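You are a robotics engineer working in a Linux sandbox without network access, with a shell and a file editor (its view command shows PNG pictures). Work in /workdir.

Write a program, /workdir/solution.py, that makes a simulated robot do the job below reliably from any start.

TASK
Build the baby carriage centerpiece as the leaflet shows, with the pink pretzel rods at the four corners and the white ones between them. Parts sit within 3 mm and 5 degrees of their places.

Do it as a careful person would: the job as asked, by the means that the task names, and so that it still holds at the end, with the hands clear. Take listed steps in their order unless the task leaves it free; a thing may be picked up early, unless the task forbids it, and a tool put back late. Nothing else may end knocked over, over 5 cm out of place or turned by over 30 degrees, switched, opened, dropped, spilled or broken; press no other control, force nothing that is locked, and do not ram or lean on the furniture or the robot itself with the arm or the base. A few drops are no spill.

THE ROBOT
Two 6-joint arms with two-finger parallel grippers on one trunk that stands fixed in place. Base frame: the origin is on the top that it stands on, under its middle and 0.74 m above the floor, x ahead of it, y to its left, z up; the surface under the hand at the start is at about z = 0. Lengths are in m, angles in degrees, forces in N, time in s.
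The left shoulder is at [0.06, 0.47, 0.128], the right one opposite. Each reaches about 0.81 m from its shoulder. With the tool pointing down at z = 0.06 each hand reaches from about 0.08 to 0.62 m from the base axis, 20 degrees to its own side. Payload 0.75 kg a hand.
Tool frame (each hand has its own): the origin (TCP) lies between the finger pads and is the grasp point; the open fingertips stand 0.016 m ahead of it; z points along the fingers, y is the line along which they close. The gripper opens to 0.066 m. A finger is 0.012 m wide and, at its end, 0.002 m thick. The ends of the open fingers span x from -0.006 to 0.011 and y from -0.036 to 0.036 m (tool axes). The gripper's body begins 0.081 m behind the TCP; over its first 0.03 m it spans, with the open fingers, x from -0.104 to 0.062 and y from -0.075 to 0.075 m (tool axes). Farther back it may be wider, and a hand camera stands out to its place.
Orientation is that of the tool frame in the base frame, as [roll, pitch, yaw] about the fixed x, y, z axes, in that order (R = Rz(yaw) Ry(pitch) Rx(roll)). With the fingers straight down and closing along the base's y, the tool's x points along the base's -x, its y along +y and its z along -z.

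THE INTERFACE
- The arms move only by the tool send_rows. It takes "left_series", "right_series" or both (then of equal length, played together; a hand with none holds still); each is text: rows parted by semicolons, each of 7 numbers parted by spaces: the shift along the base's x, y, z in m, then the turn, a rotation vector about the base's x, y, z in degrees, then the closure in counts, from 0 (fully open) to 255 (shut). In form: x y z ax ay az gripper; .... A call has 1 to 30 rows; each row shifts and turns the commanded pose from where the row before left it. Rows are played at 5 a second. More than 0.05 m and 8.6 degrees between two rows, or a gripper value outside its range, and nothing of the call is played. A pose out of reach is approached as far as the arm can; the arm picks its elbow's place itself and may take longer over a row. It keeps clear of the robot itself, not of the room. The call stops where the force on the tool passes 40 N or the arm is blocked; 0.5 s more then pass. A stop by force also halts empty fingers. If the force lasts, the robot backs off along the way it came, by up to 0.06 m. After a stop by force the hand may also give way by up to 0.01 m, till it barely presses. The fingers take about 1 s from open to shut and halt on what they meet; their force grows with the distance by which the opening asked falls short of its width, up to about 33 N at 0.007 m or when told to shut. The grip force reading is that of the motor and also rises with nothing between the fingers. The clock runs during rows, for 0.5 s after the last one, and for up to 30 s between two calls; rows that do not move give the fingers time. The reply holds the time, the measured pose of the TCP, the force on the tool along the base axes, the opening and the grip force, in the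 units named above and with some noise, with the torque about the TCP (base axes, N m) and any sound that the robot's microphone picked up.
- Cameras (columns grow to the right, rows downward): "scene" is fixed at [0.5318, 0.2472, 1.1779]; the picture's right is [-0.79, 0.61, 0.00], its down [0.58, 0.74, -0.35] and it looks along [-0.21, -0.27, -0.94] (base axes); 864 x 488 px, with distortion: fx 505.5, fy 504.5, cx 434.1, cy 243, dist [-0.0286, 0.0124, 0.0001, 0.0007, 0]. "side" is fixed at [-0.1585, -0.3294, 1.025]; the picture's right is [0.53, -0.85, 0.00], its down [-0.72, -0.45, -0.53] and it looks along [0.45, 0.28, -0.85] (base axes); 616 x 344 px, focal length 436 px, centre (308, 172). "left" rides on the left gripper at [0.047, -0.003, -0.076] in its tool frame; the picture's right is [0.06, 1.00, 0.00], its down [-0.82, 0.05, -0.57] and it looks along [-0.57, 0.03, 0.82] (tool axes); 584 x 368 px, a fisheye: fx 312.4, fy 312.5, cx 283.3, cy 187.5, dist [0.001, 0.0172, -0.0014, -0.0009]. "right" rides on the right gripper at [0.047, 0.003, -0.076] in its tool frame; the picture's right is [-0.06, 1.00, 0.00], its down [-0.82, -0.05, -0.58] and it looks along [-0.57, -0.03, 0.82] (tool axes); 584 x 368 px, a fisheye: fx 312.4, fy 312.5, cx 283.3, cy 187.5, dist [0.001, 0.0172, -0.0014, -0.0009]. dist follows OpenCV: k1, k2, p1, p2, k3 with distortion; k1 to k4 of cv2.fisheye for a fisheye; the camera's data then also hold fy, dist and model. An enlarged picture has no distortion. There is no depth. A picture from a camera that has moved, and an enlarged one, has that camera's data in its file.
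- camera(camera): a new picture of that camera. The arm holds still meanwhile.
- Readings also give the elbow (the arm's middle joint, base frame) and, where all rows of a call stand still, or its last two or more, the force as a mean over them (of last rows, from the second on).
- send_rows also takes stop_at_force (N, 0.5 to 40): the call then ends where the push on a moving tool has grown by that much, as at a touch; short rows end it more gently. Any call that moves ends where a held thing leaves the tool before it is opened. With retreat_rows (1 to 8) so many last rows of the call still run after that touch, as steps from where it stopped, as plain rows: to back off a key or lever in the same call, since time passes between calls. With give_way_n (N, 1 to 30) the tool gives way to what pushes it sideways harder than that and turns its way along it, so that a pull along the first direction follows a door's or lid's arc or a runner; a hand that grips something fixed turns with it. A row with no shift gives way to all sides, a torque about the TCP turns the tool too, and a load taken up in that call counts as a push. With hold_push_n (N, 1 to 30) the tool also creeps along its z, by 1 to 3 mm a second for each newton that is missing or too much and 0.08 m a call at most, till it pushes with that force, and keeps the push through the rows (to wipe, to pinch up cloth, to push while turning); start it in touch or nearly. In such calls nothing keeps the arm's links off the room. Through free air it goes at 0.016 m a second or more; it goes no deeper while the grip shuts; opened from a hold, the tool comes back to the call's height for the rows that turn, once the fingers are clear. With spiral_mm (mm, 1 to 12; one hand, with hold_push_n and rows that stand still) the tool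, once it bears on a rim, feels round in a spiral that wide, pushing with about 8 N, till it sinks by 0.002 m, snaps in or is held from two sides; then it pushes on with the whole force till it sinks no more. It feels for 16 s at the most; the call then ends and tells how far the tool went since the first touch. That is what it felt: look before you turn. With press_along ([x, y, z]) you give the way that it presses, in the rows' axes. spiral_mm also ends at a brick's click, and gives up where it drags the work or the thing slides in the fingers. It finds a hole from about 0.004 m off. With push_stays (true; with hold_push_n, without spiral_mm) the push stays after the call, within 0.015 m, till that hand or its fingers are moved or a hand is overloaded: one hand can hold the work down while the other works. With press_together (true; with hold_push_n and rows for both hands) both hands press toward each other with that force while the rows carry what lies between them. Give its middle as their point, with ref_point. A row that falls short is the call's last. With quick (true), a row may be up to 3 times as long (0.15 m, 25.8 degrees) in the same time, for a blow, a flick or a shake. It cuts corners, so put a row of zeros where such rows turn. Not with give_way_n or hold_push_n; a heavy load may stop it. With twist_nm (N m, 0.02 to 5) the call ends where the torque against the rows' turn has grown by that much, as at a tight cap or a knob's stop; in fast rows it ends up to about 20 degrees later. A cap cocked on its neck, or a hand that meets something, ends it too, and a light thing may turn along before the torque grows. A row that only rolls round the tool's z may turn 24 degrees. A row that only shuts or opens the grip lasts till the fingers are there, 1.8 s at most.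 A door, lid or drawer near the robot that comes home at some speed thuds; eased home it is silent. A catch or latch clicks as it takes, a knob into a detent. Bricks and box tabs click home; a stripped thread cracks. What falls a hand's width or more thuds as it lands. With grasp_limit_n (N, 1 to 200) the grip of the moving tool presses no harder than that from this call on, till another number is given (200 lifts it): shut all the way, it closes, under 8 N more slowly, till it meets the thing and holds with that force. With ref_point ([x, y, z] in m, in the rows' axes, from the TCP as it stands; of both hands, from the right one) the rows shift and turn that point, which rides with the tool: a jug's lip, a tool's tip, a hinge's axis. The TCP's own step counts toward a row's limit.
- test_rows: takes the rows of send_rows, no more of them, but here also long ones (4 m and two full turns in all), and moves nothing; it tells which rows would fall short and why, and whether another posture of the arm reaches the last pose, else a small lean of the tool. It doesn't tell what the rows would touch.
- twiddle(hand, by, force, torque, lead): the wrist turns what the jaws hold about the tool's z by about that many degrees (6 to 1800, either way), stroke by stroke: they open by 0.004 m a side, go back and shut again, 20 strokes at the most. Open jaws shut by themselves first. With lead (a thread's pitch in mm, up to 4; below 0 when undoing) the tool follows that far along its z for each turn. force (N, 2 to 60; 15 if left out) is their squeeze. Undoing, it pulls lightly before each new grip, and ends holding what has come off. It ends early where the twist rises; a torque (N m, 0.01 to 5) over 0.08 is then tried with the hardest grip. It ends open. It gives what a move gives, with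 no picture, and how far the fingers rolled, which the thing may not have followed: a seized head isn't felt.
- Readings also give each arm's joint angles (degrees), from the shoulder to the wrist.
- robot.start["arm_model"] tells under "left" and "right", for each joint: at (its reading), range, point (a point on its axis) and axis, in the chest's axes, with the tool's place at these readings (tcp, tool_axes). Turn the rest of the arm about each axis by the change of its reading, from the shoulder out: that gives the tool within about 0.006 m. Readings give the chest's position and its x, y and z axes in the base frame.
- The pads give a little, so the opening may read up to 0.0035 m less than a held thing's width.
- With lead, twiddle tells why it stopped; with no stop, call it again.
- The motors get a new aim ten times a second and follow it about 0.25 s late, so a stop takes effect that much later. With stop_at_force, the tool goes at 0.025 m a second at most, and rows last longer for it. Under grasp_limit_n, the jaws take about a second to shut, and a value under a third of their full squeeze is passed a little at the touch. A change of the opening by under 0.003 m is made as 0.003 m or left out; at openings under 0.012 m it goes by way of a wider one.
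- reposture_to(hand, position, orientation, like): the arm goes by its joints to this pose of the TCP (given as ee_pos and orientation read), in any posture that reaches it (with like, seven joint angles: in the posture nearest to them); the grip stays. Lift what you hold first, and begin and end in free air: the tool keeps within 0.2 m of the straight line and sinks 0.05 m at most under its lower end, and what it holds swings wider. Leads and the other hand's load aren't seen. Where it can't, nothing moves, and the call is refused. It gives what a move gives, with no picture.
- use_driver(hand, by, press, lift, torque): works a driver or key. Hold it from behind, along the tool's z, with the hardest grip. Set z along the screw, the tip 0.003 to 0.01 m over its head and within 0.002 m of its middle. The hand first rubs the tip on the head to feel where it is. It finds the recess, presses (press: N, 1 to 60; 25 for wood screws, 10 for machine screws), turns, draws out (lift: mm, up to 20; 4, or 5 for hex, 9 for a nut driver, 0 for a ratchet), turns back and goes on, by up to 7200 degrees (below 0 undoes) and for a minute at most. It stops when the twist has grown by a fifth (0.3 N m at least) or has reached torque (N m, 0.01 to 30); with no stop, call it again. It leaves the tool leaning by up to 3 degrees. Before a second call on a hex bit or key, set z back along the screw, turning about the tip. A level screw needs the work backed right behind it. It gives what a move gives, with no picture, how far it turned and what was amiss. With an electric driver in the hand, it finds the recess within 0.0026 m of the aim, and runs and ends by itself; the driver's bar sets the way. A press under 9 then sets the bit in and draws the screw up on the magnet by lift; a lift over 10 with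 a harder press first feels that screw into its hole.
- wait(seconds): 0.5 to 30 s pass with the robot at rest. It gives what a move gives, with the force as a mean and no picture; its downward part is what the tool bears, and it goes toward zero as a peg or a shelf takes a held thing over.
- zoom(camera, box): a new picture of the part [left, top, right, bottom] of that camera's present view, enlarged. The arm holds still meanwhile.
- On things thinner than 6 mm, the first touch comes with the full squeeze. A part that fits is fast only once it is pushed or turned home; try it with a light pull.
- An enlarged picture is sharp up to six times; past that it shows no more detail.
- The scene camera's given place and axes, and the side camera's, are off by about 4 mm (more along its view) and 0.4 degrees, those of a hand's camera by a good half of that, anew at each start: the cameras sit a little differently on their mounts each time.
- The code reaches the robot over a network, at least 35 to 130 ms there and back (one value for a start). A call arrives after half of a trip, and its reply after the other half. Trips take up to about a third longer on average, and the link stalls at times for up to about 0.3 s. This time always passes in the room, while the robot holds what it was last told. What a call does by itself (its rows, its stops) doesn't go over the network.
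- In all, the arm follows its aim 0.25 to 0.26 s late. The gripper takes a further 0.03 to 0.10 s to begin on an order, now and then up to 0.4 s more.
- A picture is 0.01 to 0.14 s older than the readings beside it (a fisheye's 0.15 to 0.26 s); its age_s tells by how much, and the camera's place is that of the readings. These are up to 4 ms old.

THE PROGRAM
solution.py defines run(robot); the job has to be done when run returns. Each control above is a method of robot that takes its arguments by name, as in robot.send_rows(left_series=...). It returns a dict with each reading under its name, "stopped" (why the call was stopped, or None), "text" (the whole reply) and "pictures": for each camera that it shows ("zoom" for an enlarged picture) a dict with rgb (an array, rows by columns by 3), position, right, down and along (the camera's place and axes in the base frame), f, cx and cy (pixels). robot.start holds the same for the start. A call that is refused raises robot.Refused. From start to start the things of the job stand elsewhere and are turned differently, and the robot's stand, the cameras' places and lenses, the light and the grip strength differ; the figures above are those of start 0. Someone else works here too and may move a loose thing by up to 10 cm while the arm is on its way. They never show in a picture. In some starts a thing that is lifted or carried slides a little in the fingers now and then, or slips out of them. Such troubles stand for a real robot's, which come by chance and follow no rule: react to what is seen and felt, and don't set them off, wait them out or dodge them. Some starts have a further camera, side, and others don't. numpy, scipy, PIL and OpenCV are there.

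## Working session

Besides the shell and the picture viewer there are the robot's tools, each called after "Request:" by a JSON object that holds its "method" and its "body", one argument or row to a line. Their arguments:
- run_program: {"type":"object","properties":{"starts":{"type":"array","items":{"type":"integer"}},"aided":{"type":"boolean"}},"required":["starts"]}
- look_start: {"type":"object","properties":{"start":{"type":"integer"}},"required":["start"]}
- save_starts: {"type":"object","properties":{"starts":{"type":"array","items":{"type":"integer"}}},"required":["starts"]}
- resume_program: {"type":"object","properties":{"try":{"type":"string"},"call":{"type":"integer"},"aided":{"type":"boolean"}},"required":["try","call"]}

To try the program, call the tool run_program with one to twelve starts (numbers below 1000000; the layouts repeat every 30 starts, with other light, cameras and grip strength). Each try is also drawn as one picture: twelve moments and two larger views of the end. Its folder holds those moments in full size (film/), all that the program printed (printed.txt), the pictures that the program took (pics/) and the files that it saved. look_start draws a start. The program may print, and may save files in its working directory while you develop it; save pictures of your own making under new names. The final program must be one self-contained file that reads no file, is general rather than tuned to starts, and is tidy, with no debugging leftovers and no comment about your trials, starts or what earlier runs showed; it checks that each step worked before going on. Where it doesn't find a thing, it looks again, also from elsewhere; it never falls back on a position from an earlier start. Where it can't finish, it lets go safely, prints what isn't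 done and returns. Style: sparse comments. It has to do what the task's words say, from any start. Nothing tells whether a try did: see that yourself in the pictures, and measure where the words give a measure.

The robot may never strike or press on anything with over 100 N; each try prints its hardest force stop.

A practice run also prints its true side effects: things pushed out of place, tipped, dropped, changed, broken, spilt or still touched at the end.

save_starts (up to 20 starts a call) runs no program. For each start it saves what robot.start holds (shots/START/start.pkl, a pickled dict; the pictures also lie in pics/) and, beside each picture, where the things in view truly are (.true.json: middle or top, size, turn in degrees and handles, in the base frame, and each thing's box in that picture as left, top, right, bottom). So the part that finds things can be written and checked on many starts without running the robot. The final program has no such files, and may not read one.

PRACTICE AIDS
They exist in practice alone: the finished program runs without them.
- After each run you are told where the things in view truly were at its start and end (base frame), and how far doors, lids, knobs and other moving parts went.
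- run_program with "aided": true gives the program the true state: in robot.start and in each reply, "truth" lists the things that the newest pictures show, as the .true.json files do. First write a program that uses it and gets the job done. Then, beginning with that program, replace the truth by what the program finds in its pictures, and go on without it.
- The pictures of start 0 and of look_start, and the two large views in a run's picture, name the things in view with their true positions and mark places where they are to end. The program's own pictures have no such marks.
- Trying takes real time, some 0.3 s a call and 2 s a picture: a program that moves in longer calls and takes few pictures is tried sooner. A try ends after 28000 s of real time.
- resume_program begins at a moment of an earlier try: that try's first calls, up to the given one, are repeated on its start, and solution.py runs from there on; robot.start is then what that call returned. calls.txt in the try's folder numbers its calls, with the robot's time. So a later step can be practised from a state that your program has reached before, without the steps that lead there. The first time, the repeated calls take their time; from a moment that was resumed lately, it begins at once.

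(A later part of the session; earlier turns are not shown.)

```bash
cd /workdir; cat src/i_job.py | head -330
```

```text
# ---------------------------------------------------------------- choosing grasps and places

STATION = flat(0.24, 0.0, 45 * DEG)
BACK = shift(z=-0.05)
HOPELESS = 12


def stance(side, poses, width, room):
    """The cost of a few tool poses, for their postures and their room."""
    postures = [ik(side, T) for T in poses]
    cost = max(map(posture_cost, postures))
    if cost > 6:
        return np.inf
    hand = hand_balls(min(width, OPEN))
    least = min(room.clearance(arm_balls(side, q, hand), 0.01) for q in postures)
    return np.inf if least < -0.002 else cost + (max(0.007 - least, 0) / 0.004) ** 2


class Plan:
    """A way to take a thing to a seat; placed is the thing's final pose on the seat's base."""

    def __init__(self, cost, arm, thing, grasp, seat, base, placed):
        self.cost, self.arm, self.thing, self.grasp, self.seat, self.base, self.placed = cost, arm, thing, grasp, seat, base, placed
        self.watched_from, self.pecks = [], 0

    def goal(self, height, aside=0.0):
        """The tool pose that holds the thing so far out of its seat."""
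        return self.base.T @ pose(self.seat.way * height + aside) @ self.placed @ inv(self.thing.local)

    def misfit(self, aside=0.0):
        """How far the thing's highest tip is out of the seat, and how far any is aside."""
        tips = self.thing.kind.tips
        d = apply(inv(self.base.T) @ self.thing.T, tips) - apply(self.placed, tips) - aside
        return (d @ self.seat.way).max(), np.linalg.norm(np.cross(d, self.seat.way), axis=1).max()


class Planner(World):
    @property
    def chassis(self):
        return self.all_of(CHASSIS)[0]

    @property
    def carriage(self):
        return [t for t in self.things if t.rides_on(self.chassis)]

    def free(self, seats):
        return [s for s in seats if not any(t.seat is s and t.home for t in self.things)]

    def loose(self, kind):
        """The parts of a kind to choose from: one that is in a hand or out of true comes first."""
        things = [t for t in self.all_of(kind) if not t.home]
        return [t for t in things if isinstance(t.parent, Arm)] or [t for t in things if t.seat][:1] or things

    def way_out(self, thing):
        return thing.parent.T[:3, :3] @ thing.seat.way * (thing.seat.stroke + 0.016) if thing.seat else 0.04 * EZ

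    def pick_cost(self, arm, thing, grasp, T, room):
        if np.linalg.norm(T[:3, 3] - SHOULDER[arm.side]) > 0.8:
            return np.inf
        T = T @ grasp.T
        return 0.6 * stance(arm.side, [T, T @ BACK, pose(self.way_out(thing)) @ T], grasp.opening, room)

    def picks(self, things, but=()):
        """Each way to take one of the things: its cost, the arm, the thing and the grasp."""
        kind, found = things[0].kind, []
        if isinstance(arm := things[0].parent, Arm):
            return [(0.0, arm, arm.held, Grasp(inv(arm.held.local), arm.width + 0.001, 0))]
        for grasps in (kind.grasps, kind.spare):
            for thing, arm in [(t, a) for t in things for a in self.arms.values() if not a.held]:
                room = self.room(arm, [thing, *but], alone=True)
                found += [(g.cost + 1.5 * thing.shunned.count(g) + self.pick_cost(arm, thing, g, thing.T, room), arm, thing, g)
                          for g in grasps]
            if any(cost < 2 for cost, *_ in found):
                break
        return cheapest(found, None)

    def plan(self, picks, seats, moved=np.eye(4), earlier=()):
        """The cheapest plan with one of the picks, were the carriage moved by the given transform and the earlier steps done."""
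        best, known, things = None, {}, {thing for _, _, thing, _ in picks}
        room = Room([(t.kind, moved @ t.T if t.rides_on(self.chassis) else t.T) for t in self.things if t not in things]
                    + [(kind, moved @ self.all_of(s.base)[0].T @ s.T) for kind, filled in earlier for s in filled])
        for cost, arm, thing, grasp in picks:
            if best and cost > best.cost:
                break
            for seat in [s for s in seats if all(t is thing or t.seat is not s for t in self.things)]:
                base = self.all_of(seat.base)[0]
                B = moved @ base.T
                near, far = (pose(B[:3, :3] @ seat.way * (seat.stroke + h)) for h in (0.018, seat.headroom))
                for turned in thing.kind.turns + ([turn(EZ, np.pi)] if thing.kind is DECK else []):
                    T = B @ seat.T @ turned @ grasp.T
                    key = arm.side, (T.round(3) + 0.0).tobytes()
                    if key not in known:
                        known[key] = stance(arm.side, [T, T @ BACK, near @ T], grasp.width + 0.009, room)
                        if seat.headroom and known[key] < np.inf:
                            known[key] += 0.25 * stance(arm.side, [far @ T], grasp.width, room)
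                    if cost + known[key] < (best.cost if best else np.inf):
                        best = Plan(cost + known[key], arm, thing, grasp, seat, base, seat.T @ turned)
        return best

    def touch_up(self, picks):
        """A plan for a part that is in its seat but out of true, unless it had better be drawn out first."""
        thing = picks[0][2]
        if not thing.seat or thing.setbacks % 3 == 0:
            return None
        room, T = Room([(t.kind, t.T) for t in self.things if t is not thing]), thing.parent.T @ thing.placed
        for cost, arm, grasp in cheapest((cost + stance(arm.side, [T @ g.T, T @ g.T @ BACK], g.width + 0.009, room), arm, g)
                                         for cost, arm, _, g in picks):
            plan = Plan(cost, arm, thing, grasp, thing.seat, thing.parent, thing.placed)
            out, aside = plan.misfit()
            trace('touch up', thing.kind.name, float(cost), out / MM, aside / MM)
            return plan if cost < 10 and out < thing.seat.stroke - 0.004 and aside < 3 * MM else None

    def spots(self, thing, rest):
        """Poses for a thing on free parts of the table, the roomiest first."""
        room, chosen = Room([(t.kind, t.T) for t in self.things if t is not thing]), []
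        places = [(room.clearance(np.array([[x, y, 0.015, 0]]), 0.14, False), x, y)
                  for x in np.arange(0.1, 0.47, 0.02) for y in np.arange(-0.44, 0.45, 0.02)]
        for free, x, y in sorted(places, reverse=True):
            if free > 0.04 and all(np.hypot(x - u, y - v) > 0.055 for u, v in chosen):
                chosen.append((x, y))
        poses = [flat(x, y, yaw) @ pose(-apply(rest, thing.kind.middle) * (1, 1, 0)) @ rest
                 for x, y in chosen for yaw in np.arange(0, 360, 30) * DEG]
        return [T for T in poses if room.clearance(carried(thing.kind, T), table=False) > 0.015]

    def detour(self, thing, seats):
        """The cost, the arm, the grasp and a spot for laying a thing down where it is handier for its seat."""
        holds = self.picks([thing])[:8]
        onward = [self.plan([(g.cost, arm, thing, g)], seats) for arm in self.arms.values() for g in thing.kind.from_above]
        onward = cheapest([(p.cost, p.arm, thing, p.grasp) for p in onward if p], 16)
        room, found = Room([(t.kind, t.T) for t in self.things if t is not thing]), []
        for T in self.spots(thing, thing.kind.rests[0]):
            first = cheapest((0.3 * cost + self.pick_cost(arm, thing, g, T, room), arm, g) for cost, arm, _, g in holds)
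            for there, arm, grasp in first:
                far = 2 * gap(thing.T, T)[0] + 0.1 * gap(thing.T, T)[1]
                found += [(there + far + cost + self.pick_cost(a, thing, g, T, room), arm, grasp, T) for cost, a, _, g in onward]
        return cheapest(found)

    def stations(self):
        """Poses of the carriage with room to turn, the handiest for both arms first."""
        room = Room([(t.kind, t.T) for t in self.things if t not in self.carriage and not isinstance(t.parent, Arm)])
        spots = []
        for x in np.arange(0.18, 0.4, 0.01):
            for y in np.arange(-0.12, 0.13, 0.01):
                free = room.clearance(np.array([[x, y, 0.02, 0.107]]), table=False)
                spots.append((np.hypot(x - STATION[0, 3], 2 * (y - STATION[1, 3])) + 6 * max(0.012 - free, 0), x, y))
        chosen = []
        for cost, x, y in sorted(spots):
            if all(np.hypot(x - u, y - v) > 0.035 for _, u, v in chosen) and len(chosen) < 10:
                chosen.append((cost, x, y))
        poses = [(cost + abs(a) * 0.0015, flat(x, y, yaw_of(STATION) + a * DEG + half)) for cost, x, y in chosen
                 for a in (0, 18, -18, 36, -36) for half in (0, np.pi)]
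        return [T for _, T in sorted(poses, key=lambda p: p[0] + 0.005 * gap(p[1], self.chassis.T)[1])]

    def tracks(self, goal):
        """Free ways on the table from the carriage's pose to another."""
        carriage, start = self.carriage, self.chassis.T
        room = Room([(t.kind, t.T) for t in self.things if t not in carriage and not isinstance(t.parent, Arm)])
        body = np.concatenate([carried(t.kind, inv(start) @ t.T) for t in carriage])
        need = min(0.006, room.clearance(np.c_[apply(start, body[:, :3]), body[:, 3]], table=False) - 0.001)
        way, short = goal[:2, 3] - start[:2, 3], wrap(yaw_of(goal) - yaw_of(start))
        s = np.linspace(0, 1, int((np.linalg.norm(way) + 0.1 * abs(short)) / 0.007) + 3)
        early, late = np.clip(2 * s, 0, 1), np.clip(2 * s - 1, 0, 1)
        for angle in (short, short - np.sign(short) * 2 * np.pi)[:2 if abs(short) > 2.4 else 1]:
            for gone, turned in ((s, s), (early, late), (late, early)):
                track = [flat(*(start[:2, 3] + g * way), yaw_of(start) + t * angle) for g, t in zip(gone, turned)]
                if all(room.clearance(np.c_[apply(T, body[:, :3]), body[:, 3]], table=False) > need for T in track):
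                    yield track

    def shove_plan(self, goal):
        """An arm, a part of the carriage, a grasp and a track by which to slide the carriage to a pose."""
        chassis, carriage = self.chassis, self.carriage
        handles = [t for t in carriage if t is chassis or t.home and t.kind in (LONG_PANEL, DECK, HOOD)]
        outside = Room([(t.kind, t.T) for t in self.things if t not in carriage and not isinstance(t.parent, Arm)])
        for track in self.tracks(goal):
            best = (np.inf,)
            for arm in [a for a in self.arms.values() if not a.held]:
                for thing in handles:
                    room = self.room(arm, [thing], alone=True)
                    for grasp in thing.kind.grasps:
                        held = inv(chassis.T) @ thing.T @ grasp.T
                        postures = [ik(arm.side, T @ held) for T in track]
                        cost = 2 * grasp.cost + thing.shunned.count(grasp) + max(map(posture_cost, postures))
                        if cost < best[0] and np.abs(np.diff(postures, axis=0)).max() < 1:
                            cost += stance(arm.side, [track[0] @ held, track[0] @ held @ BACK], grasp.opening, room)
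                            cost += stance(arm.side, [T @ held for T in track[::3]] + [goal @ held @ BACK], grasp.opening, outside)
                            if cost < best[0]:
                                best = cost, arm, thing, grasp, track
            if best[0] < 8:
                return best[1:]

    def prospects(self, kind, seats, earlier):
        """A function that tells what each seat would cost, beyond the easiest pick, were the carriage at another pose."""
        things = self.loose(kind)
        thing, picks = things[0], self.picks(things, self.carriage)
        if thing.seat:
            seats, picks = [thing.seat], cheapest([(g.cost, arm, thing, g) for arm in self.arms.values() for g in kind.grasps], None)
        ease, _, thing, _ = picks[0] if picks else (0, None, thing, None)
        picks = [p for p in picks if p[2] is thing][:None if thing.seat else 80]

        def costs(T):
            moved, left = T @ inv(self.chassis.T), picks
            if not thing.seat and not isinstance(thing.parent, Arm) and gap(T, thing.T)[0] < 0.4:
                room = Room([(t.kind, moved @ t.T) for t in self.carriage])
                left = [(max(cost, g.cost + self.pick_cost(arm, thing, g, thing.T, room)), arm, thing, g) for cost, arm, _, g in picks]
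            for cost, arm, _, _ in cheapest(left if not thing.parent else []):
                left = left + [(cost + 2.5 + g.cost, arm, thing, g) for g in kind.from_above]
            plans = [self.plan(cheapest(left, None), [seat], moved, earlier) for seat in seats]
            found = sorted(min(p.cost - ease, HOPELESS) if p else HOPELESS for p in plans)
            return found[:min(len(things), 2 if kind is WHEEL else 4)]
        return costs

    def better_station(self, steps, urgent):
        """A shove to where the arms best reach the parts and free seats of these steps, if one is called for."""
        prospects = [self.prospects(*step, steps[:k]) for k, step in enumerate(steps)]

        def costs(T):
            return [cost for prospect in prospects for cost in prospect(T)]

        now, options = costs(self.chassis.T), []
        if max(now) < 1.7:
            return None
        for T in self.stations()[:70]:
            if urgent and prospects[0](T)[0] > now[0] - 1:
                continue
            there = costs(T)
            if urgent or sum(there) < sum(now) - 1.5:
                options.append((sum(there) + 0.02 * len(options), T))
                if max(there) < 1.2 and self.shove_plan(T):
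                    break
        for _, T in cheapest(options, None):
            if shove := self.shove_plan(T):
                trace('shove', T[:2, 3], yaw_of(T) / DEG, shove[0].side, shove[1].kind.name, np.array(now), np.array(costs(T)))
                return shove


# ---------------------------------------------------------------- handling the parts

class Builder(Planner):
    def go(self, arm, T):
        q = ik(arm.side, T)
        if q is None:
            raise Failed(f'a pose is out of the {arm.side} arm\'s reach')
        self.travel(arm, q)

    def make_way(self, arm, T, margin=0.035):
        """Parks the other arm if it is near this one's work."""
        other = self.other(arm)
        balls = Room([], arm_balls(other.side, other.joints, self.hand(other)))
        postures = [q for q in (ik(arm.side, T), ik(arm.side, T @ BACK)) if q is not None]
        if any(balls.clearance(arm_balls(arm.side, q, self.hand(arm)), 0.06, False) < margin for q in postures):
            self.park(other)

    def close_in(self, arm, thing, grasp):
        """Steers the open fingers round a thing and shuts them."""
        root, was = thing.root, thing.T
        thing.shunned.append(grasp)
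        self.make_way(arm, was @ grasp.T)
        arm.set_opening(grasp.opening)
        self.go(arm, shift(z=0.02) @ was @ grasp.T @ BACK)
        least = 0.33 if thing.setbacks else 0.45
        if self.find(self.picture(arm.side), root, True, least) == 0:
            if not self.find(self.picture(arm.side, apply(root.T, root.kind.points), 0.02), root, True, least):
                raise Missing(root)
        for back in (0.045, 0.022):
            if gap(was, thing.T)[0] > 0.015 or gap(was, thing.T)[1] > 10 * DEG:
                raise Failed(f'the {thing.kind.name} lies differently than was thought')
            arm.settle(thing.T @ grasp.T @ shift(z=-back), 2 * MM, 2)
            view = self.picture(arm.side, self.in_sight(arm.side, [thing]), 0.035)
            if root is not thing:
                self.see(view, root, True, least)
            seen = self.find(view, thing, False, least)
            trace('close in', thing.kind.name, seen, untwist(inv(thing.T @ grasp.T) @ arm.T) / np.r_[[MM] * 3, [DEG] * 3])
            if seen == 0:
                arm.glide(thing.T @ grasp.T @ BACK)
                raise Missing(thing)
        arm.settle(thing.T @ grasp.T @ shift(z=-0.012), 1 * MM, 2)
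        arm.settle(thing.T @ grasp.T, 1.2 * MM, 2)
        width = arm.shut(thing.kind.squeeze)
        trace('gripped', thing.kind.name, width / MM, untwist(inv(thing.T @ grasp.T) @ arm.T) / np.r_[[MM] * 3, [DEG] * 3])
        if not max(grasp.width - 0.005, 0.0012) < width < grasp.width + 0.004:
            self.let_go(arm, grasp.opening, arm.T)
            raise Missing(thing)
        thing.shunned.remove(grasp)

    def let_go(self, arm, opening, centred):
        arm.held = None
        arm.open(opening)
        aside = (inv(arm.T) @ centred)[1, 3]
        if abs(aside) > 1.2 * MM:
            arm.glide(arm.T @ shift(y=aside), free=False)
        arm.glide(centred @ BACK, 0.008, free=False)

    def grip(self, arm, thing, grasp):
        self.close_in(arm, thing, grasp)
        if thing.parent:
            thing.root.loosen(spread(1, 1, 0, 0, 0, 0.5))
        local = twist(untwist(inv(arm.T) @ thing.T @ grasp.T) * (1, 0, 1, 0, 1, 0)) @ inv(grasp.T)
        thing.origin, thing.seat, arm.held = (thing.parent, thing.local, thing.seat), None, thing
        thing.reset(arm, local, moved_cov(spread(1.2, 0.25, 1.2, 0.8, 2, 0.8), inv(local)))

    def take(self, arm, thing, grasp):
        away = self.way_out(thing)
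        self.grip(arm, thing, grasp)
        arm.glide(pose(away) @ arm.T, 0.006, free=False)
        trace('lifted', arm.width / MM)

    def lay_down(self, arm, T):
        thing = arm.held
        self.make_way(arm, T @ inv(thing.local))
        self.go(arm, shift(z=0.04) @ T @ inv(thing.local))
        self.slacken(thing)
        self.find(self.picture(arm.side), thing)
        arm.settle(shift(z=0.012) @ T @ inv(thing.local), 2 * MM, 2)
        arm.glide(shift(z=-0.001) @ T @ inv(thing.local), 0.004, free=False)
        thing.rest = thing.kind.rests[0]
        thing.reset(None, T, 0 * ON_TABLE)
        thing.loosen(0.3 * thing.play())
        self.let_go(arm, arm.width + 0.014, arm.T)

    def set_aside(self, arm):
        """Lays what a hand holds on a free spot: lying if the hand allows it, else as it hangs."""
        thing, room, hanging = arm.held, self.room(arm, alone=True), pose(R=arm.held.T[:3, :3])
        for rest in (thing.kind.rests[0], shift(z=-apply(hanging, thing.kind.points)[:, 2].min()) @ hanging):
            ways = [(stance(arm.side, [T @ inv(thing.local), shift(z=0.04) @ T @ inv(thing.local)], arm.width + 0.014, room), T)
                    for T in self.spots(thing, rest)]
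            for _, T in cheapest(ways):
                return self.lay_down(arm, T)
```

```bash
cd /workdir; cat src/i_job.py | tail -n +331; cat src/j_run.py
```

```text
    def slacken(self, thing):
        """Allows for a held part's having slid in the fingers and pushed the carriage."""
        thing.loosen(0.08 * thing.play())
        self.chassis.loosen(spread(1, 1, 0, 0, 0, 0.5) * (4 if thing.kind is WHEEL else 0.1))

    def doubt(self, base, thing, points):
        cov = self.belief.doubt(base, thing)
        return max(np.sqrt(np.linalg.eigvalsh(moved_cov(cov, pose(-p))[:3, :3])[-1]) for p in points)

    def see_carriage(self, view, base):
        """Fits what a part's place is measured from; returns the best support."""
        if base.kind is CHASSIS and self.all_of(DECK)[0].home:
            return self.see(view, base, True) or 0
        return max([self.see(view, t) or 0 for t in dict.fromkeys((base.root, base))])

    def picture_of(self, plan, name, margin):
        """A picture of a held part at its seat, if this camera sees the part."""
        base, thing, own = plan.base, plan.thing, name == plan.arm.side
        points = self.in_sight(name, [base, thing] if own else [thing])
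        if points is not None:
            mouths = apply(base.T @ pose(plan.seat.way * plan.seat.stroke) @ plan.placed, thing.kind.tips)
            return self.picture(name, points, 0.008) if own else self.picture(name, np.r_[mouths, apply(thing.T, thing.kind.points)], margin)

    def watch(self, plan, sure, wide=False, pushed=0.0):
        """Looks at the held part and its seat, from both hands and then from elsewhere, until its tips are known so well."""
        def see_base(view):
            return (self.see(view, base.root, True) or 0) if wide else self.see_carriage(view, base)

        def known(within):
            return max(there) > 0 and max(held) > 0 and self.doubt(base, thing, thing.kind.tips) < within

        base, thing, observer, margin = plan.base, plan.thing, self.other(plan.arm), 0.06 if wide else 0.02
        views = [view for arm in (observer, plan.arm) if (view := self.picture_of(plan, arm.side, margin))]
        there, held = [0] + [see_base(view) for view in views], [0]
        if views:
            if max(there) < 0.55 and self.rethink(views, base.root, True):
                there.append(1)
            if pushed and thing.kind is not WHEEL:
                way = base.T[:3, :3] @ plan.seat.way
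                self.rethink(views, thing, guesses=[pose(way * slid) @ thing.T for slid in np.arange(0.003, min(pushed, 0.024) + 0.003, 0.003)])
            held += [support for view in views if (support := self.see(view, thing)) is not None]
            if min(held[1:], default=0) < 0.55 and self.rethink(views, thing):
                held.append(1)
        for name in (*self.fixed, observer.side):
            if known(sure if name in self.fixed else max(2 * sure, 0.7 * MM)):
                break
            if name == observer.side and (not max(there) or len(plan.watched_from) > 4 or not self.post_observer(plan)):
                break
            if view := self.picture_of(plan, name, margin):
                there.append(see_base(view))
                held.append(self.find(view, thing) or 0)
        trace('watch', np.array(there[1:]), np.array(held[1:]), np.array(plan.misfit()) / MM, self.doubt(base, thing, thing.kind.tips) / MM,
              rotvec(inv(base.T) @ thing.T @ inv(plan.placed)) / DEG)
        if not max(there):
            raise Missing(base)
        if not max(held):
            raise Failed(f'the {thing.kind.name} is not seen in the fingers')

    def post_observer(self, plan):
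        """Takes the other hand's camera to where it sees the part go in, each time to another place."""
        def taste(out):
            return 0.8 * (1 - abs(out @ hover[:3, 1])) + 6 * sum(max(out @ u - 0.75, 0) for u in plan.watched_from[-2:])

        arm, observer, kind, stroke = plan.arm, self.other(plan.arm), plan.thing.kind, plan.seat.stroke
        hover = plan.goal(stroke + 0.016)
        poses = hover, plan.goal(0), plan.goal(0) @ BACK, shift(z=0.06) @ hover
        postures = [q for q in (ik(arm.side, T) for T in poses) if q is not None]
        if not postures:
            raise Failed(f'the seat is out of the {arm.side} arm\'s reach')
        balls = np.concatenate([arm_balls(arm.side, q, self.hand(arm)) for q in postures + [arm.joints]]) + (0, 0, 0, 0.01)
        rest = [t for t in self.things if t is not plan.thing]
        near_tips = kind.points[np.argsort(cdist(kind.points, kind.tips).min(1))[:8]]
        keys = np.r_[apply(plan.goal(stroke + 0.003) @ plan.thing.local, np.r_[kind.tips, kind.tips, near_tips]),
                     apply(plan.goal(0) @ plan.thing.local, (near_tips[::2] + 2 * kind.middle) / 3)]
        scenery = [(t.kind.shape, t.T) for t in rest] + self.masks(arm, postures[0])
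        went = not observer.held and self.go_look(observer, keys, (0.2, 0.26, 0.32), 42 if plan.seat.way[2] else 25,
                                                  Room([(t.kind, t.T) for t in rest], balls), scenery, taste)
        plan.watched_from.append(unit(observer.camera.T[:3, 3] - keys.mean(0)))
        self.make_way(arm, hover, 0.01)
        return went

    def engage(self, plan):
        """Pecks at the seat's mouth until the part's tips are seen to be in."""
        arm, stroke, way = plan.arm, plan.seat.stroke, plan.seat.way
        for _ in range(4):
            aside = np.cross(way, self.chance.normal(size=3)) * min(0.08 * plan.pecks, 0.6) * MM
            # A level axle finds the hole of a wheel that sweeps down across it.
            sweep = (EZ - way * way[2]) * min(1.6 + 0.25 * plan.pecks, 2.6) * MM
            for _ in range(3):
                arm.settle(plan.goal(stroke + 0.003, aside + 1.3 * sweep), 1.0 * MM, 2)
                self.watch(plan, 0.35 * MM)
                if plan.misfit(aside + 1.3 * sweep)[1] < 1.2 * MM:
                    break
            arm.glide(plan.goal(stroke - 0.007, aside - sweep), 0.003, free=False)
            self.slacken(plan.thing)
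            self.watch(plan, 0.5 * MM, pushed=0.009)
            trace('peck', plan.pecks, (plan.misfit()[0] - stroke) / MM)
            plan.pecks += 1
            if plan.misfit()[0] < stroke - 0.003:
                return True
        return False

    def push_home(self, plan):
        for tolerance in mm(1.2, 1.5, 2.5):
            left = plan.misfit()[0] + 0.0015
            plan.arm.glide(plan.goal(-0.0015), 0.004, free=False)
            self.slacken(plan.thing)
            self.watch(plan, 0.5 * MM, pushed=max(left, 0.003))
            out, aside = plan.misfit()
            if out < tolerance and aside < 3 * MM:
                return True
            if out > plan.seat.stroke - 0.003:
                break
        return False

    def put(self, plan, engaged=False):
        """Brings a held part home and lets go; engaged says that it is part of the way in already."""
        arm, thing, seat = plan.arm, plan.thing, plan.seat
        for attempt in range(4):
            try:
                self.post_observer(plan)
                if engaged:
                    self.watch(plan, 0.4 * MM)
                else:
                    if not attempt:
                        self.go(arm, plan.goal(seat.stroke + 0.016))
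                    self.slacken(thing)
                    self.watch(plan, 0.8 * MM, wide=True)
                    arm.settle(plan.goal(seat.stroke + 0.008), 1.5 * MM, 2)
                    self.watch(plan, 0.3 * MM)
                if (engaged or self.engage(plan)) and self.push_home(plan):
                    return self.release(plan)
            except Dropped:
                raise
            except Failed:
                self.withdraw(plan)
                raise
            self.withdraw(plan)
            engaged = False
        raise Failed(f'the {thing.kind.name} does not go in')

    def withdraw(self, plan):
        out, aside = plan.misfit()
        left = plan.seat.stroke + 0.016 - out
        if plan.arm.held and left > 0 and aside < 0.03:
            plan.arm.glide(pose(plan.base.T[:3, :3] @ plan.seat.way * left) @ plan.arm.T, 0.004, free=False)

    def release(self, plan):
        thing, centred = plan.thing, plan.goal(max(plan.misfit()[0], 0))
        thing.reset(plan.base, plan.placed, spread(0.1, 0.1, 0.1, 0.1, 0.1, 0.1))
        thing.seat, thing.placed = plan.seat, plan.placed
        self.unchecked.insert(0, thing)
        self.let_go(plan.arm, plan.grasp.width + (0.02 if thing.kind is SIGN else 0.009), centred)
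        self.chassis.loosen(spread(1, 1, 0, 0, 0, 0.5))

    def off_seat(self, thing):
        """How far and by what angle a part is off its place."""
        kind, T = thing.kind, inv(thing.placed) @ thing.local
        angle = np.linalg.norm(rotvec(T) if kind.spin is None else np.cross(T[:3, :3] @ kind.spin, kind.spin))
        d = apply(thing.local, kind.middle) - apply(thing.placed, kind.middle)
        return np.linalg.norm(d - thing.seat.way * min(d @ thing.seat.way, 0)), angle

    def inspect(self, thing):
        """Measures where a released part sits; one that seems out of true is measured again from elsewhere."""
        base, share = thing.parent, (0.75, 0.75, 0.9, 0.9, 1, 1, 1.6)[min(thing.setbacks, 6)]
        thing.home, found = False, False
        for standing in (True, False):
            thing.reset(base, thing.local, thing.play())
            votes = 0
            for view in self.glances(thing, standing):
                support = self.find(view, thing) if self.see_carriage(view, base) else None
                votes += 0 if support is None else 1 if support else -1
                if votes < -2 or votes > 0 and self.doubt(base, thing, [thing.kind.middle]) < 0.5 * MM:
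                    break
            found |= votes > 0
            distance, angle = self.off_seat(thing)
            trace('inspect', thing.kind.name, found, untwist(inv(thing.placed) @ thing.local) / np.r_[[MM] * 3, [DEG] * 3],
                  distance / MM, angle / DEG, 'doubt', self.doubt(base, thing, [thing.kind.middle]) / MM)
            if votes > 0 and distance < 3 * MM * share and angle < 5 * DEG * share:
                thing.home = True
                return
        if not found:
            raise Missing(thing)
        thing.setbacks += 1

    def shove(self, arm, thing, grasp, track):
        """Slides the carriage over the table."""
        chassis = self.chassis
        self.park(self.other(arm))
        self.close_in(arm, thing, grasp)
        held, drift = inv(chassis.T) @ arm.T, chassis.T @ inv(track[0])
        path = [ik(arm.side, shift(z=0.001) @ blend(drift @ T, T, s) @ held) for T, s in zip(track, np.linspace(0, 1, len(track)))]
        if all(q is not None for q in path):
            arm.follow(path, free=False)
        T = arm.T @ inv(held)
        chassis.reset(None, flat(T[0, 3], T[1, 3], yaw_of(T)), spread(4, 4, 0.1, 0.05, 0.05, 4))
        self.unchecked = [t for t in self.all_of(DECK, WHEEL, thing.kind) if t.seat]
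        self.let_go(arm, grasp.opening, arm.T)
        if not self.find(self.picture(arm.side), chassis, True):
            raise Missing(chassis)
        trace('shoved', untwist(inv(track[-1]) @ chassis.T) / np.r_[[MM] * 3, [DEG] * 3])

    def advance(self, steps, fresh):
        """Does the next thing for the first of these steps: moves the carriage, moves a part, or fits one.

        Returns whether there was anything to do.
        """
        kind, seats = steps[0]
        things = self.loose(kind)
        picks = self.picks(things)
        if picks and (plan := self.touch_up(picks)):
            self.grip(plan.arm, plan.thing, plan.grasp)
            self.put(plan, engaged=True)
            return True
        plan = self.plan(picks, seats)
        cost = plan.cost if plan else np.inf
        if (fresh or cost > 4) and self.shoves < 12 and (shove := self.better_station(steps, cost > 4)):
            self.shoves += 1
            if not fresh:
                self.census()
            self.shove(*shove)
            return True
        for thing in [t for t in things if not t.parent and cost > 5 and t.setbacks < 4]:
            for total, arm, grasp, T in self.detour(thing, seats):
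                trace('detour', kind.name, cost, total, T[:2, 3])
                if total + 1 < cost:
                    thing.setbacks += 1
                    self.take(arm, thing, grasp)
                    self.lay_down(arm, T)
                    return True
        if plan:
            trace('plan', kind.name, plan.arm.side, float(cost), plan.seat.T[:3, 3] / MM, 'tilt', float(np.arccos(-plan.grasp.T[2, 2]) / DEG))
            if not plan.arm.held:
                self.take(plan.arm, plan.thing, plan.grasp)
            self.put(plan)
        return bool(plan)

    def work_on(self, steps, fresh):
        """Keeps to the leaflet's order, unless a part is hemmed in by those that come after it."""
        if fresh:
            self.census()
        if self.advance(steps, fresh):
            return
        thing = self.loose(steps[0][0])[0]
        if isinstance(thing.parent, Arm):
            return self.set_aside(thing.parent)
        if not thing.setbacks or not any(self.advance(steps[k:], False) for k in range(1, len(steps))):
            raise Stuck(thing)

    def recover(self, trouble):
        thing = trouble.thing
        thing.setbacks += 1
        if isinstance(trouble, Dropped):
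            fell, (parent, local, thing.seat) = thing.T, thing.origin
            thing.parent.held = None
            thing.reset(parent, local, 0 * ON_TABLE)
            if parent and self.confirm(thing):
                return
            thing.reset(None, fell, ON_TABLE)
        self.refind(thing.root)
        if thing.parent and not self.confirm(thing):
            self.refind(thing)

    def open_steps(self):
        """The leaflet's steps that are not done, stage by stage."""
        stages = [[(kind, self.free(seats)) for kind, seats in stage if self.free(seats)] for stage in STAGES]
        return [steps for steps in stages if steps]

    def build(self):
        for arm in self.arms.values():
            self.calibrate_mount(arm)
        self.survey()
        self.chance, self.unchecked, self.shoves = np.random.default_rng(0), [], 0
        left, troubles, reviewed, trouble = np.inf, 0, False, None
        for _ in range(90):
            try:
                if isinstance(trouble, (Missing, Dropped)):
                    self.recover(trouble)
                trouble = None
                if not self.all_of(PINK_ROD):
                    self.sort_rods()
                while self.unchecked:
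                    if self.unchecked[0].seat:
                        self.inspect(self.unchecked[0])
                    self.unchecked.pop(0)
                if stages := self.open_steps():
                    count = sum(map(len, stages))
                    fresh, left, reviewed = count < left, min(left, count), False
                    self.work_on(stages[0], fresh)
                elif reviewed:
                    return
                else:
                    self.unchecked, reviewed = self.all_of(WHEEL, DECK, HOOD, HANDLE, WHITE_ROD, PINK_ROD, SIGN), True
            except Failed as error:
                trace('TROUBLE', str(error))
                trouble, troubles = error, troubles + (4 if isinstance(error, Stuck) else 1)
                if troubles > 16:
                    raise
        raise Failed('the parts do not stay in place')


def run(robot):
    builder = Builder(robot)
    try:
        builder.build()
    except (Failed, robot.Refused) as error:
        print(f'Stopped: {error}.')
    for arm in builder.arms.values():
        with suppress(Failed, robot.Refused):
            if arm.held:
                builder.set_aside(arm)
    with suppress(Failed, robot.Refused):
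        builder.park_both()
    left = [f'{kind.name} ({len(seats)})' for steps in builder.open_steps() for kind, seats in steps]
    print('Not in place: ' + ', '.join(left) + '.' if left else 'The carriage is built.')
```

```bash
cd /workdir; cat src/h_world.py
```

```text
# ---------------------------------------------------------------- looking

ON_TABLE = spread(8, 8, 0.1, 0.03, 0.03, 5)
PER_PICTURE = spread(1.5, 1.5, 1.5, 0.01, 0.01, 0.01)
PARKED = np.array([0, -50, 115, 0, 105, 0]) * DEG


class World:
    """The robot, the things around it and what is known of their poses."""

    def __init__(self, robot):
        self.robot, self.belief, self.things, self.templates = robot, Belief(), [], {}
        self.arms = {side: Arm(robot, self.belief, side) for side in SHOULDER}
        self.cameras = {side: arm.camera for side, arm in self.arms.items()}
        self.lenses = {name: View(pic) for name, pic in robot.start['pictures'].items()}
        self.fixed = [name for name in ('scene', 'side') if name in self.lenses]
        for name in self.fixed:
            stand = Frame(self.belief, None, self.lenses[name].T, spread(4, 4, 7, 0.4, 0.4, 0.4))
            self.cameras[name] = Frame(self.belief, stand, np.eye(4), PER_PICTURE)
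        self.kitchen = self.add(UNSEEN_KITCHEN, None, np.eye(4), spread(0, 40, 0, 0, 0, 0))

    def other(self, arm):
        return next(a for a in self.arms.values() if a is not arm)

    def add(self, kind, parent, local, cov):
        self.things.append(Thing(self.belief, kind, parent, local, cov))
        return self.things[-1]

    def all_of(self, *kinds):
        return [t for t in self.things if t.kind in kinds]

    def masks(self, arm, q=None):
        frames = chain(arm.side, arm.joints if q is None else q)
        links = Shape()
        for a, b, r in ((1, 2, 0.06), (2, 4, 0.042)):
            links.tube(frames[a][:3, 3], frames[b][:3, 3], r, ROBOT, weight=0)
        return [(hand_mask(arm.width), frames[-1]), (links, np.eye(4))]

    def scenery(self, but=()):
        return ([(t.kind.shape, t.T) for t in self.things if t not in but]
                + [m for arm in self.arms.values() for m in self.masks(arm)])

    def hand(self, arm, width=None):
        balls = hand_balls(arm.width if width is None else width)
        return np.r_[balls, carried(arm.held.kind, arm.held.local)] if arm.held else balls

    def room(self, arm, but=(), alone=False):
        other = self.other(arm)
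        balls = arm_balls(other.side, other.joints, self.hand(other)) + (0, 0, 0, 0.02)
        return Room([(t.kind, t.T) for t in self.things if t not in but and t is not arm.held], None if alone else balls)

    def try_travel(self, arm, goal):
        """Takes an arm to a posture if there is a free way; returns whether there was."""
        if arm.astray:
            arm.resync()
        corners = route(arm.side, arm.joints, goal, self.hand(arm), self.room(arm))
        if corners is None:
            return False
        path = []
        for a, b in zip(corners, corners[1:]):
            line = joint_line(arm.side, a, b, 0.04 if arm.held else 0.05)
            path += line[:-1] + [0.3 * line[-2 % len(line)] + 0.7 * b, b]
        if arm.follow(path):
            raise Failed(f'the {arm.side} arm was stopped on its way')
        return True

    def travel(self, arm, goal):
        if not self.try_travel(arm, goal):
            self.park(self.other(arm))
            if not self.try_travel(arm, goal):
                raise Failed(f'there is no free way for the {arm.side} arm')

    def park(self, arm):
        return np.abs(arm.joints - PARKED).max() < 6 * DEG or self.try_travel(arm, PARKED + arm.offset * (0, 0, 0, 1, 1, 1))

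    def park_both(self):
        return all([self.park(arm) for arm in 2 * list(self.arms.values())][2:])

    def in_sight(self, name, things):
        """The points on some things' edges that a camera should see now; None if there are hardly any."""
        lens = self.lenses[name]
        lens.T = self.cameras[name].T
        points = np.concatenate([apply(t.T, Edges(t.kind.shape, t.T, lens, self.scenery([t]), 6).P) for t in things])
        return points if len(points) > 5 else None

    def picture(self, name, points=None, margin=0.0):
        """A whole picture, or one enlarged to the given points."""
        lens, camera = self.lenses[name], self.cameras[name]
        if name in self.fixed:
            # What the hands have measured never quite agrees with a far camera.
            camera.reset(camera.parent, np.eye(4), PER_PICTURE)
        lens.T = camera.T
        if points is None:
            reply = self.robot.camera(camera=name)
            view = View(reply['pictures'][name])
        else:
            uv = np.clip(lens.pixels(points), 0, lens.size)
            middle = (uv.min(0) + uv.max(0)) / 2
            size = np.ptp(uv, axis=0) + 2 * margin * lens.f / np.linalg.norm(points.mean(0) - lens.T[:3, 3])
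            shape = np.ones(2) if name in self.arms else lens.size / lens.size[0]
            size = shape * np.clip((size / shape).max(), lens.size[0] / 6, (lens.size / shape).min())
            corner = np.clip(middle - size / 2, 0, lens.size - size)
            reply = self.robot.zoom(camera=name, box=np.r_[corner, corner + size].astype(int).tolist())
            view = View(reply['pictures']['zoom'])
        for side, arm in self.arms.items():
            if side == name:
                arm.note(ik(name, view.T @ inv(arm.mount), arm.q))
            elif side + '_ee_pos' in reply:
                arm.read(reply)
        view.name, view.T = name, camera.T
        return view

    def model(self, thing, with_load):
        """A thing's shape, with or without what stands on it, and all that may hide it."""
        load = [t for t in self.things if t is not thing and t.rides_on(thing)] if with_load else []
        shape = Shape().add(thing.kind.shape) if load else thing.kind.shape
        for t in load:
            shape.add(t.kind.shape, inv(thing.T) @ t.T, 0.6)
        return shape, self.scenery([thing] + load)

    def see(self, view, thing, with_load=False, least=0.45):
        """Fits a thing near where it is believed to be and takes the result in; None if it is hardly in view, else its support."""
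        camera, (shape, others) = self.cameras[view.name], self.model(thing, with_load)
        view.T, T = camera.T, thing.T
        cov = 2 * self.belief.doubt(camera, thing) + spread(0.3, 0.3, 0.3, 0.15, 0.15, 0.15)
        e = Edges(shape, T, view, others, step=12)
        if len(e.P) < 4:
            return None
        blur = e.blur(cov)
        starts = [T] + [S for _, S in (shift_search(shape, T, view, min(blur * 1.2, 150), others, 3) if blur > 12 else [])]
        reach = min(blur, max(12, blur * 0.4)) * np.median(e.depth) / view.f
        fit = max((Fit(shape, start, [view], cov, others, reach, T) for start in starts), key=lambda f: f.support * f.count ** 0.2)
        trace('fit', view, thing, fit, shape, others, blur)
        if fit.count >= 10 and fit.support >= least:
            self.belief.observe(camera, thing, fit.info, fit.pull)
            return fit.support
        return 0.0 if fit.count >= 40 else None

    def rethink(self, views, thing, with_load=False, guesses=None):
        """Searches all the views together for a thing that may have moved unnoticed; returns whether it had."""
        (shape, others), T, play = self.model(thing, with_load), thing.T, thing.play()
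        starts = [(S, 1.5 * MM) for S in guesses or ()]
        draws = np.random.default_rng(0).multivariate_normal(np.zeros(6), play, 10)
        for view in views:
            view.T = self.cameras[view.name].T
            e = Edges(shape, T, view, others, step=12)
            if len(e.P) > 8 and not guesses:
                pixels = np.clip(e.blur(play) * 0.6, 12, 100)
                found = cheapest([(-score, S) for d in np.r_[[np.zeros(6)], draws, -draws]
                                  for score, S in shift_search(shape, T @ twist(d), view, pixels, others)], 3)
                starts += [(S, reach) for _, S in found for reach in mm(2, 5)[:len(views)]]
        cov = 2 * self.belief.doubt(self.cameras[views[0].name], thing) + spread(0.3, 0.3, 0.3, 0.15, 0.15, 0.15)
        here = Fit(shape, T, views, cov, others, 1 * MM)
        fits = [Fit(shape, S, views, cov + play, others, reach, S if guesses else T) for S, reach in starts]
        best = max([f for f in fits if f.count > max(0.6 * here.count, 30)], key=lambda f: f.support, default=here)
        trace('rethink', thing.kind.name, len(views), here.support, best.support, untwist(inv(T) @ best.T) / np.r_[[MM] * 3, [DEG] * 3])
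        if best.support < max(0.52, here.support + (0.1 if len(views) > 1 else 0.18)):
            return False
        trace('JUMPED')
        thing.local = thing.local @ inv(T) @ best.T
        thing.loosen(0.1 * play)
        return any([self.see(view, thing, with_load) for view in views])

    def find(self, view, thing, with_load=False, least=0.45):
        """Like see, but searches more widely where the fit is poor."""
        support = self.see(view, thing, with_load, least)
        return 1.0 if support is not None and support < 0.6 and self.rethink([view], thing, with_load) else support

    def calibrate_mount(self, arm):
        view = self.lenses[arm.side]
        view.T = arm.camera.T
        shape, cov = finger_outline(arm.width), 2 * self.belief.doubt(arm.camera, arm)
        fit = max((Fit(shape, T, [view], cov, (), 3 * MM, arm.T) for _, T in shift_search(shape, arm.T, view, 24, (), 4)),
                  key=lambda f: f.support)
        if fit.support > 0.4:
            self.belief.observe(arm.camera, arm, fit.info, fit.pull)

    def whole(self, kind):
        """A thing's shape with all that stands on it."""
        shape = Shape().add(kind.shape)
        known = self.all_of(kind) if kind in (CHASSIS, *STOCK) else []
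        for base in known:
            for t in self.things:
                if t is not base and t.rides_on(base):
                    shape.add(t.kind.shape, inv(base.T) @ t.T)
        for part, T in () if known else STOCK.get(kind, ()):
            shape.add(part.shape, T)
        return shape

    def locate(self, kind, ground, but=(), was=None):
        """Searches for a kind of thing on the table and checks the likely places in enlarged pictures."""
        shape, name, likely = self.whole(kind), ground.view.name, []
        drift = self.cameras[name].T @ inv(ground.eye)
        for rest in kind.rests:
            template = Template(Shape().add(shape, rest))
            likely += [(score, drift @ T @ rest, rest) for score, T in ground.search(template, 8)]
        room = Room([(t.kind, t.T) for t in self.things if t not in but and not t.parent and t.kind not in FIXTURES])
        likely = [c for c in sorted(likely, key=lambda c: -c[0])
                  if room.clearance(np.r_[apply(c[1], kind.middle)[:2], 0.01, 0][None], table=False) > -0.009]
        others, best = self.scenery(but), (0.0, None)
        for _ in range(4):
            if not likely or best[0] > 0.62:
                break
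            view = self.picture(name, apply(likely[0][1], shape.corners()), 0.025)
            here = [np.linalg.norm(apply(c[1], kind.middle) - apply(likely[0][1], kind.middle)) < 0.04 for c in likely]
            for _, T, rest in [c for c, near in zip(likely, here) if near][:4]:
                cov = moved_cov(spread(4, 4, 5, 0.6, 0.6, 4), inv(rest))
                fit = Fit(shape, T, [view], cov, others, 5 * MM)
                fit = Fit(shape, fit.T, [view], cov, others, 2.5 * MM)
                trace('locate', view, kind, fit, shape, others, 0)
                merit = fit.support - (0 if was is None else 0.02 * gap(was, fit.T)[1])
                if fit.count > 25 and merit > best[0]:
                    best = merit, (fit, rest, view)
            likely = [c for c, near in zip(likely, here) if not near]
        return best

    def settle_on_table(self, thing, fit, rest, view):
        """Takes in a fresh fit of a thing, and that it lies on the table."""
        thing.rest, thing.seat, thing.home = rest, None, False
        thing.reset(None, fit.T, np.eye(6) * 0.02 ** 2)
        self.belief.observe(self.cameras[view.name], thing, fit.info, np.zeros(6))
        level = thing.T @ inv(rest)
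        miss = untwist(inv(thing.T) @ flat(level[0, 3], level[1, 3], yaw_of(level)) @ rest)
        loose = 0.1 if thing.steady else 2.0
        info = np.linalg.inv(moved_cov(spread(1e3, 1e3, loose, loose, loose, 1e3), inv(rest)))
        self.belief.observe(None, thing, info, info @ miss)

    def outlooks(self, low, high):
        """Pictures of a patch of the table: from the fixed cameras, then from the hands at several places."""
        self.park_both()
        for name in self.fixed:
            yield Ground(self.picture(name), low, high)
        xs, ys = (np.linspace(a, b, 2 * int((b - a) / 0.35) + 3)[1::2] for a, b in zip(low, high))
        for focus in [np.array([x, y, 0]) for x in xs for y in ys]:
            for arm in sorted(self.arms.values(), key=lambda a: np.linalg.norm(SHOULDER[a.side] - focus)):
                if not arm.held and self.go_look(arm, focus[None], (0.36, 0.44), 65):
                    yield Ground(self.picture(arm.side), np.maximum(low, focus[:2] - 0.25), np.minimum(high, focus[:2] + 0.25))
                    self.park(arm)
                    break

    def go_look(self, arm, keys, distances, height, room=None, scenery=None, taste=lambda out: 0):
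        """Takes a hand camera to where it sees the key points, best from about the given height in degrees."""
        room, focus = room or self.room(arm), keys.mean(0)
        scenery = scenery or [(t.kind.shape, t.T) for t in self.things]
        options = list(viewpoints(arm.side, arm.mount, focus, distances))
        here = apply(inv(arm.camera.T), focus)
        if unit(here) @ unit((0, -0.3, 1)) > 0.95 and 0.85 * min(distances) < np.linalg.norm(here) < 1.15 * max(distances):
            options.append((-2.0, arm.joints, arm.camera.T[:3, 3]))
        if not options:
            return False
        eyes = np.array([eye for _, _, eye in options])
        hidden = np.mean([cast_all(scenery, key, unit(eyes - key))[0] < np.linalg.norm(eyes - key, axis=1) for key in keys], 0)
        scores = [0.25 * cost + 4 * h + 0.15 * np.abs(q - arm.joints).sum() + taste(unit(eye - focus))
                  + ((np.arcsin(unit(eye - focus)[2]) / DEG - height) / 25) ** 2 for (cost, q, eye), h in zip(options, hidden)]
        hand, tried, arm.closure = self.hand(arm, OPEN), 0, 0
        for k in np.argsort(scores):
            q = options[k][1]
            if room.clearance(arm_balls(arm.side, q, hand)) > 0.025:
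                trace('vantage', arm.side, options[k][2] - focus, 'hidden', float(hidden[k]), 'score', float(scores[k]))
                tried += 1
                if options[k][0] < 0 or self.try_travel(arm, q):
                    return True
                if tried > 3:
                    break
        return False

    def glances(self, thing, standing=True, targets=None):
        """Enlarged pictures of a thing, or of some things on it: from the cameras as they stand, then from new places."""
        def outline():
            return np.concatenate([apply(t.T, t.kind.points) for t in targets])

        targets = targets or [thing]
        shown = {name: len(points) for name in self.cameras if standing and (points := self.in_sight(name, targets)) is not None}
        for name in sorted(shown, key=lambda n: -shown[n]):
            yield self.picture(name, outline(), 0.035)
        middle = (outline().min(0) + outline().max(0)) / 2
        keys, used = (middle + outline()[::len(outline()) // 6]) / 2, []
        for arm in 2 * sorted(self.arms.values(), key=lambda a: np.linalg.norm(SHOULDER[a.side] - middle)):
            scenery = [(t.kind.shape, t.T) for t in self.things if t not in targets] + self.masks(self.other(arm))
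            if not arm.held and self.go_look(arm, keys, (0.2, 0.26, 0.32), 45, None, scenery,
                                             lambda out: 6 * sum(max(out @ u - 0.7, 0) for u in used)):
                used.append(unit(arm.camera.T[:3, 3] - middle))
                yield self.picture(arm.side, outline(), 0.035)

    def confirm(self, thing):
        thing.loosen(thing.play())
        return any(self.see(view, thing.root, True) and self.see(view, thing, least=0.53) for view in self.glances(thing))

    def redness(self, view, rod):
        view.T = self.cameras[view.name].T
        eye = view.T[:3, 3]
        spots = apply(rod.T, np.random.default_rng(0).uniform((-3, -3, 55), (3, 3, 125), (400, 3)) * MM)
        rays, uv = unit(spots - eye), view.pixels(spots)
        bare = cast_all(self.scenery([rod]), eye, rays)[0] > np.linalg.norm(spots - eye, axis=1)
        rgb = sample(view.rgb, uv)[bare & view.inside(uv)] + 8.0
        rgb = rgb[rgb.max(1) < 258]
        return np.median(np.log(rgb[:, 0] / rgb[:, 1])) if len(rgb) > 50 else np.nan

    def sort_rods(self):
        """Tells the four pink rods from the four white ones by how they compare within each picture."""
        rods, rack, votes = self.all_of(WHITE_ROD), self.all_of(ROD_RACK)[0], np.zeros(8)
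        for view in self.glances(rack, targets=rods):
            if not self.find(view, rack, True):
                continue
            red = np.array([self.redness(view, rod) for rod in rods])
            trace('redness', view.name, red)
            if np.isfinite(red).sum() > 4:
                low, high = np.nanmin(red), np.nanmax(red)
                votes += np.nan_to_num((red - (low + high) / 2) / max(high - low, 0.2))
            if np.ptp(np.sort(votes)[3:5]) > 1:
                break
        trace('votes', votes)
        if np.ptp(np.sort(votes)[3:5]) < 0.4:
            raise Missing(rack)
        for k in np.argsort(votes)[4:]:
            rods[k].kind = PINK_ROD

    def survey_kitchen(self, view):
        """Measures how the table, and with it the wall and the counter, stand to the robot."""
        (shape, others), camera = self.model(self.kitchen, False), self.cameras[view.name]
        view.T = camera.T
        fits = [Fit(shape, shift(y=y), [view], spread(0.1, 5, 7, 0.4, 0.4, 0.4), others, 8 * MM) for y in np.arange(-0.035, 0.07, 0.01)]
        best = max(fits, key=lambda f: f.support * f.count ** 0.2)
        trace('kitchen', view.name, best.T[1, 3] / MM, best.support, best.count, np.array([f.support for f in fits]))
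        if best.support > 0.65 and best.count > 40:
            self.kitchen.kind, self.kitchen.local = KITCHEN, shift(y=best.T[1, 3])
            self.belief.observe(camera, self.kitchen, np.diag([0, (4 * MM) ** -2, 0, 0, 0, 0]), np.zeros(6))

    def survey(self):
        missing = [CHASSIS, PANEL_RACK, ROD_RACK, DECK, LEAFLET, HOOD, HANDLE]
        for count, ground in enumerate(self.outlooks((0, -0.62), (0.78, 0.55))):
            for kind in list(missing):
                support, found = self.locate(kind, ground)
                trace('survey', ground.view.name, kind.name, round(support, 2))
                if support < (0.55 if count + 1 < len(self.fixed) else 0.47):
                    continue
                thing = self.add(kind, None, found[0].T, ON_TABLE)
                for part, T in STOCK.get(kind, ()):
                    self.add(part, thing, T, spread(0.6, 0.6, 0.3, 2, 2, 1))
                self.settle_on_table(thing, *found)
                missing.remove(kind)
            if self.kitchen.kind is UNSEEN_KITCHEN and ground.view.name in self.fixed:
                self.survey_kitchen(ground.view)
            if not missing:
                return
        raise Failed('not found: ' + ', '.join(kind.name for kind in missing))

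    def refind(self, thing):
        """Finds a thing that was moved on the table, or fell on it."""
        load, was = [t for t in self.things if t.rides_on(thing)], thing.T
        middle = apply(was, thing.kind.middle)[:2]
        for ground in self.outlooks(middle - 0.16, middle + 0.16):
            support, found = self.locate(thing.kind, ground, load, was)
            trace('refind', ground.view.name, thing.kind.name, round(support, 2))
            if support > 0.47:
                self.settle_on_table(thing, *found)
                trace('moved by', untwist(inv(was) @ thing.T) / np.r_[[MM] * 3, [DEG] * 3])
                return
        raise Failed(f'the {thing.kind.name} cannot be found')

    def census(self):
        """Checks with the fixed cameras that nothing on the table was moved."""
        for thing in [t for t in self.things if not t.parent and t.kind not in FIXTURES]:
            views = (self.picture(name, apply(thing.T, self.whole(thing.kind).corners()), 0.02)
                     for name in self.fixed if self.in_sight(name, [thing]) is not None)
            seen = []
            if not any(seen.append(self.find(view, thing, True)) or seen[-1] for view in views) and 0 in seen:
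                trace('census', thing.kind.name, seen)
                raise Missing(thing)
```

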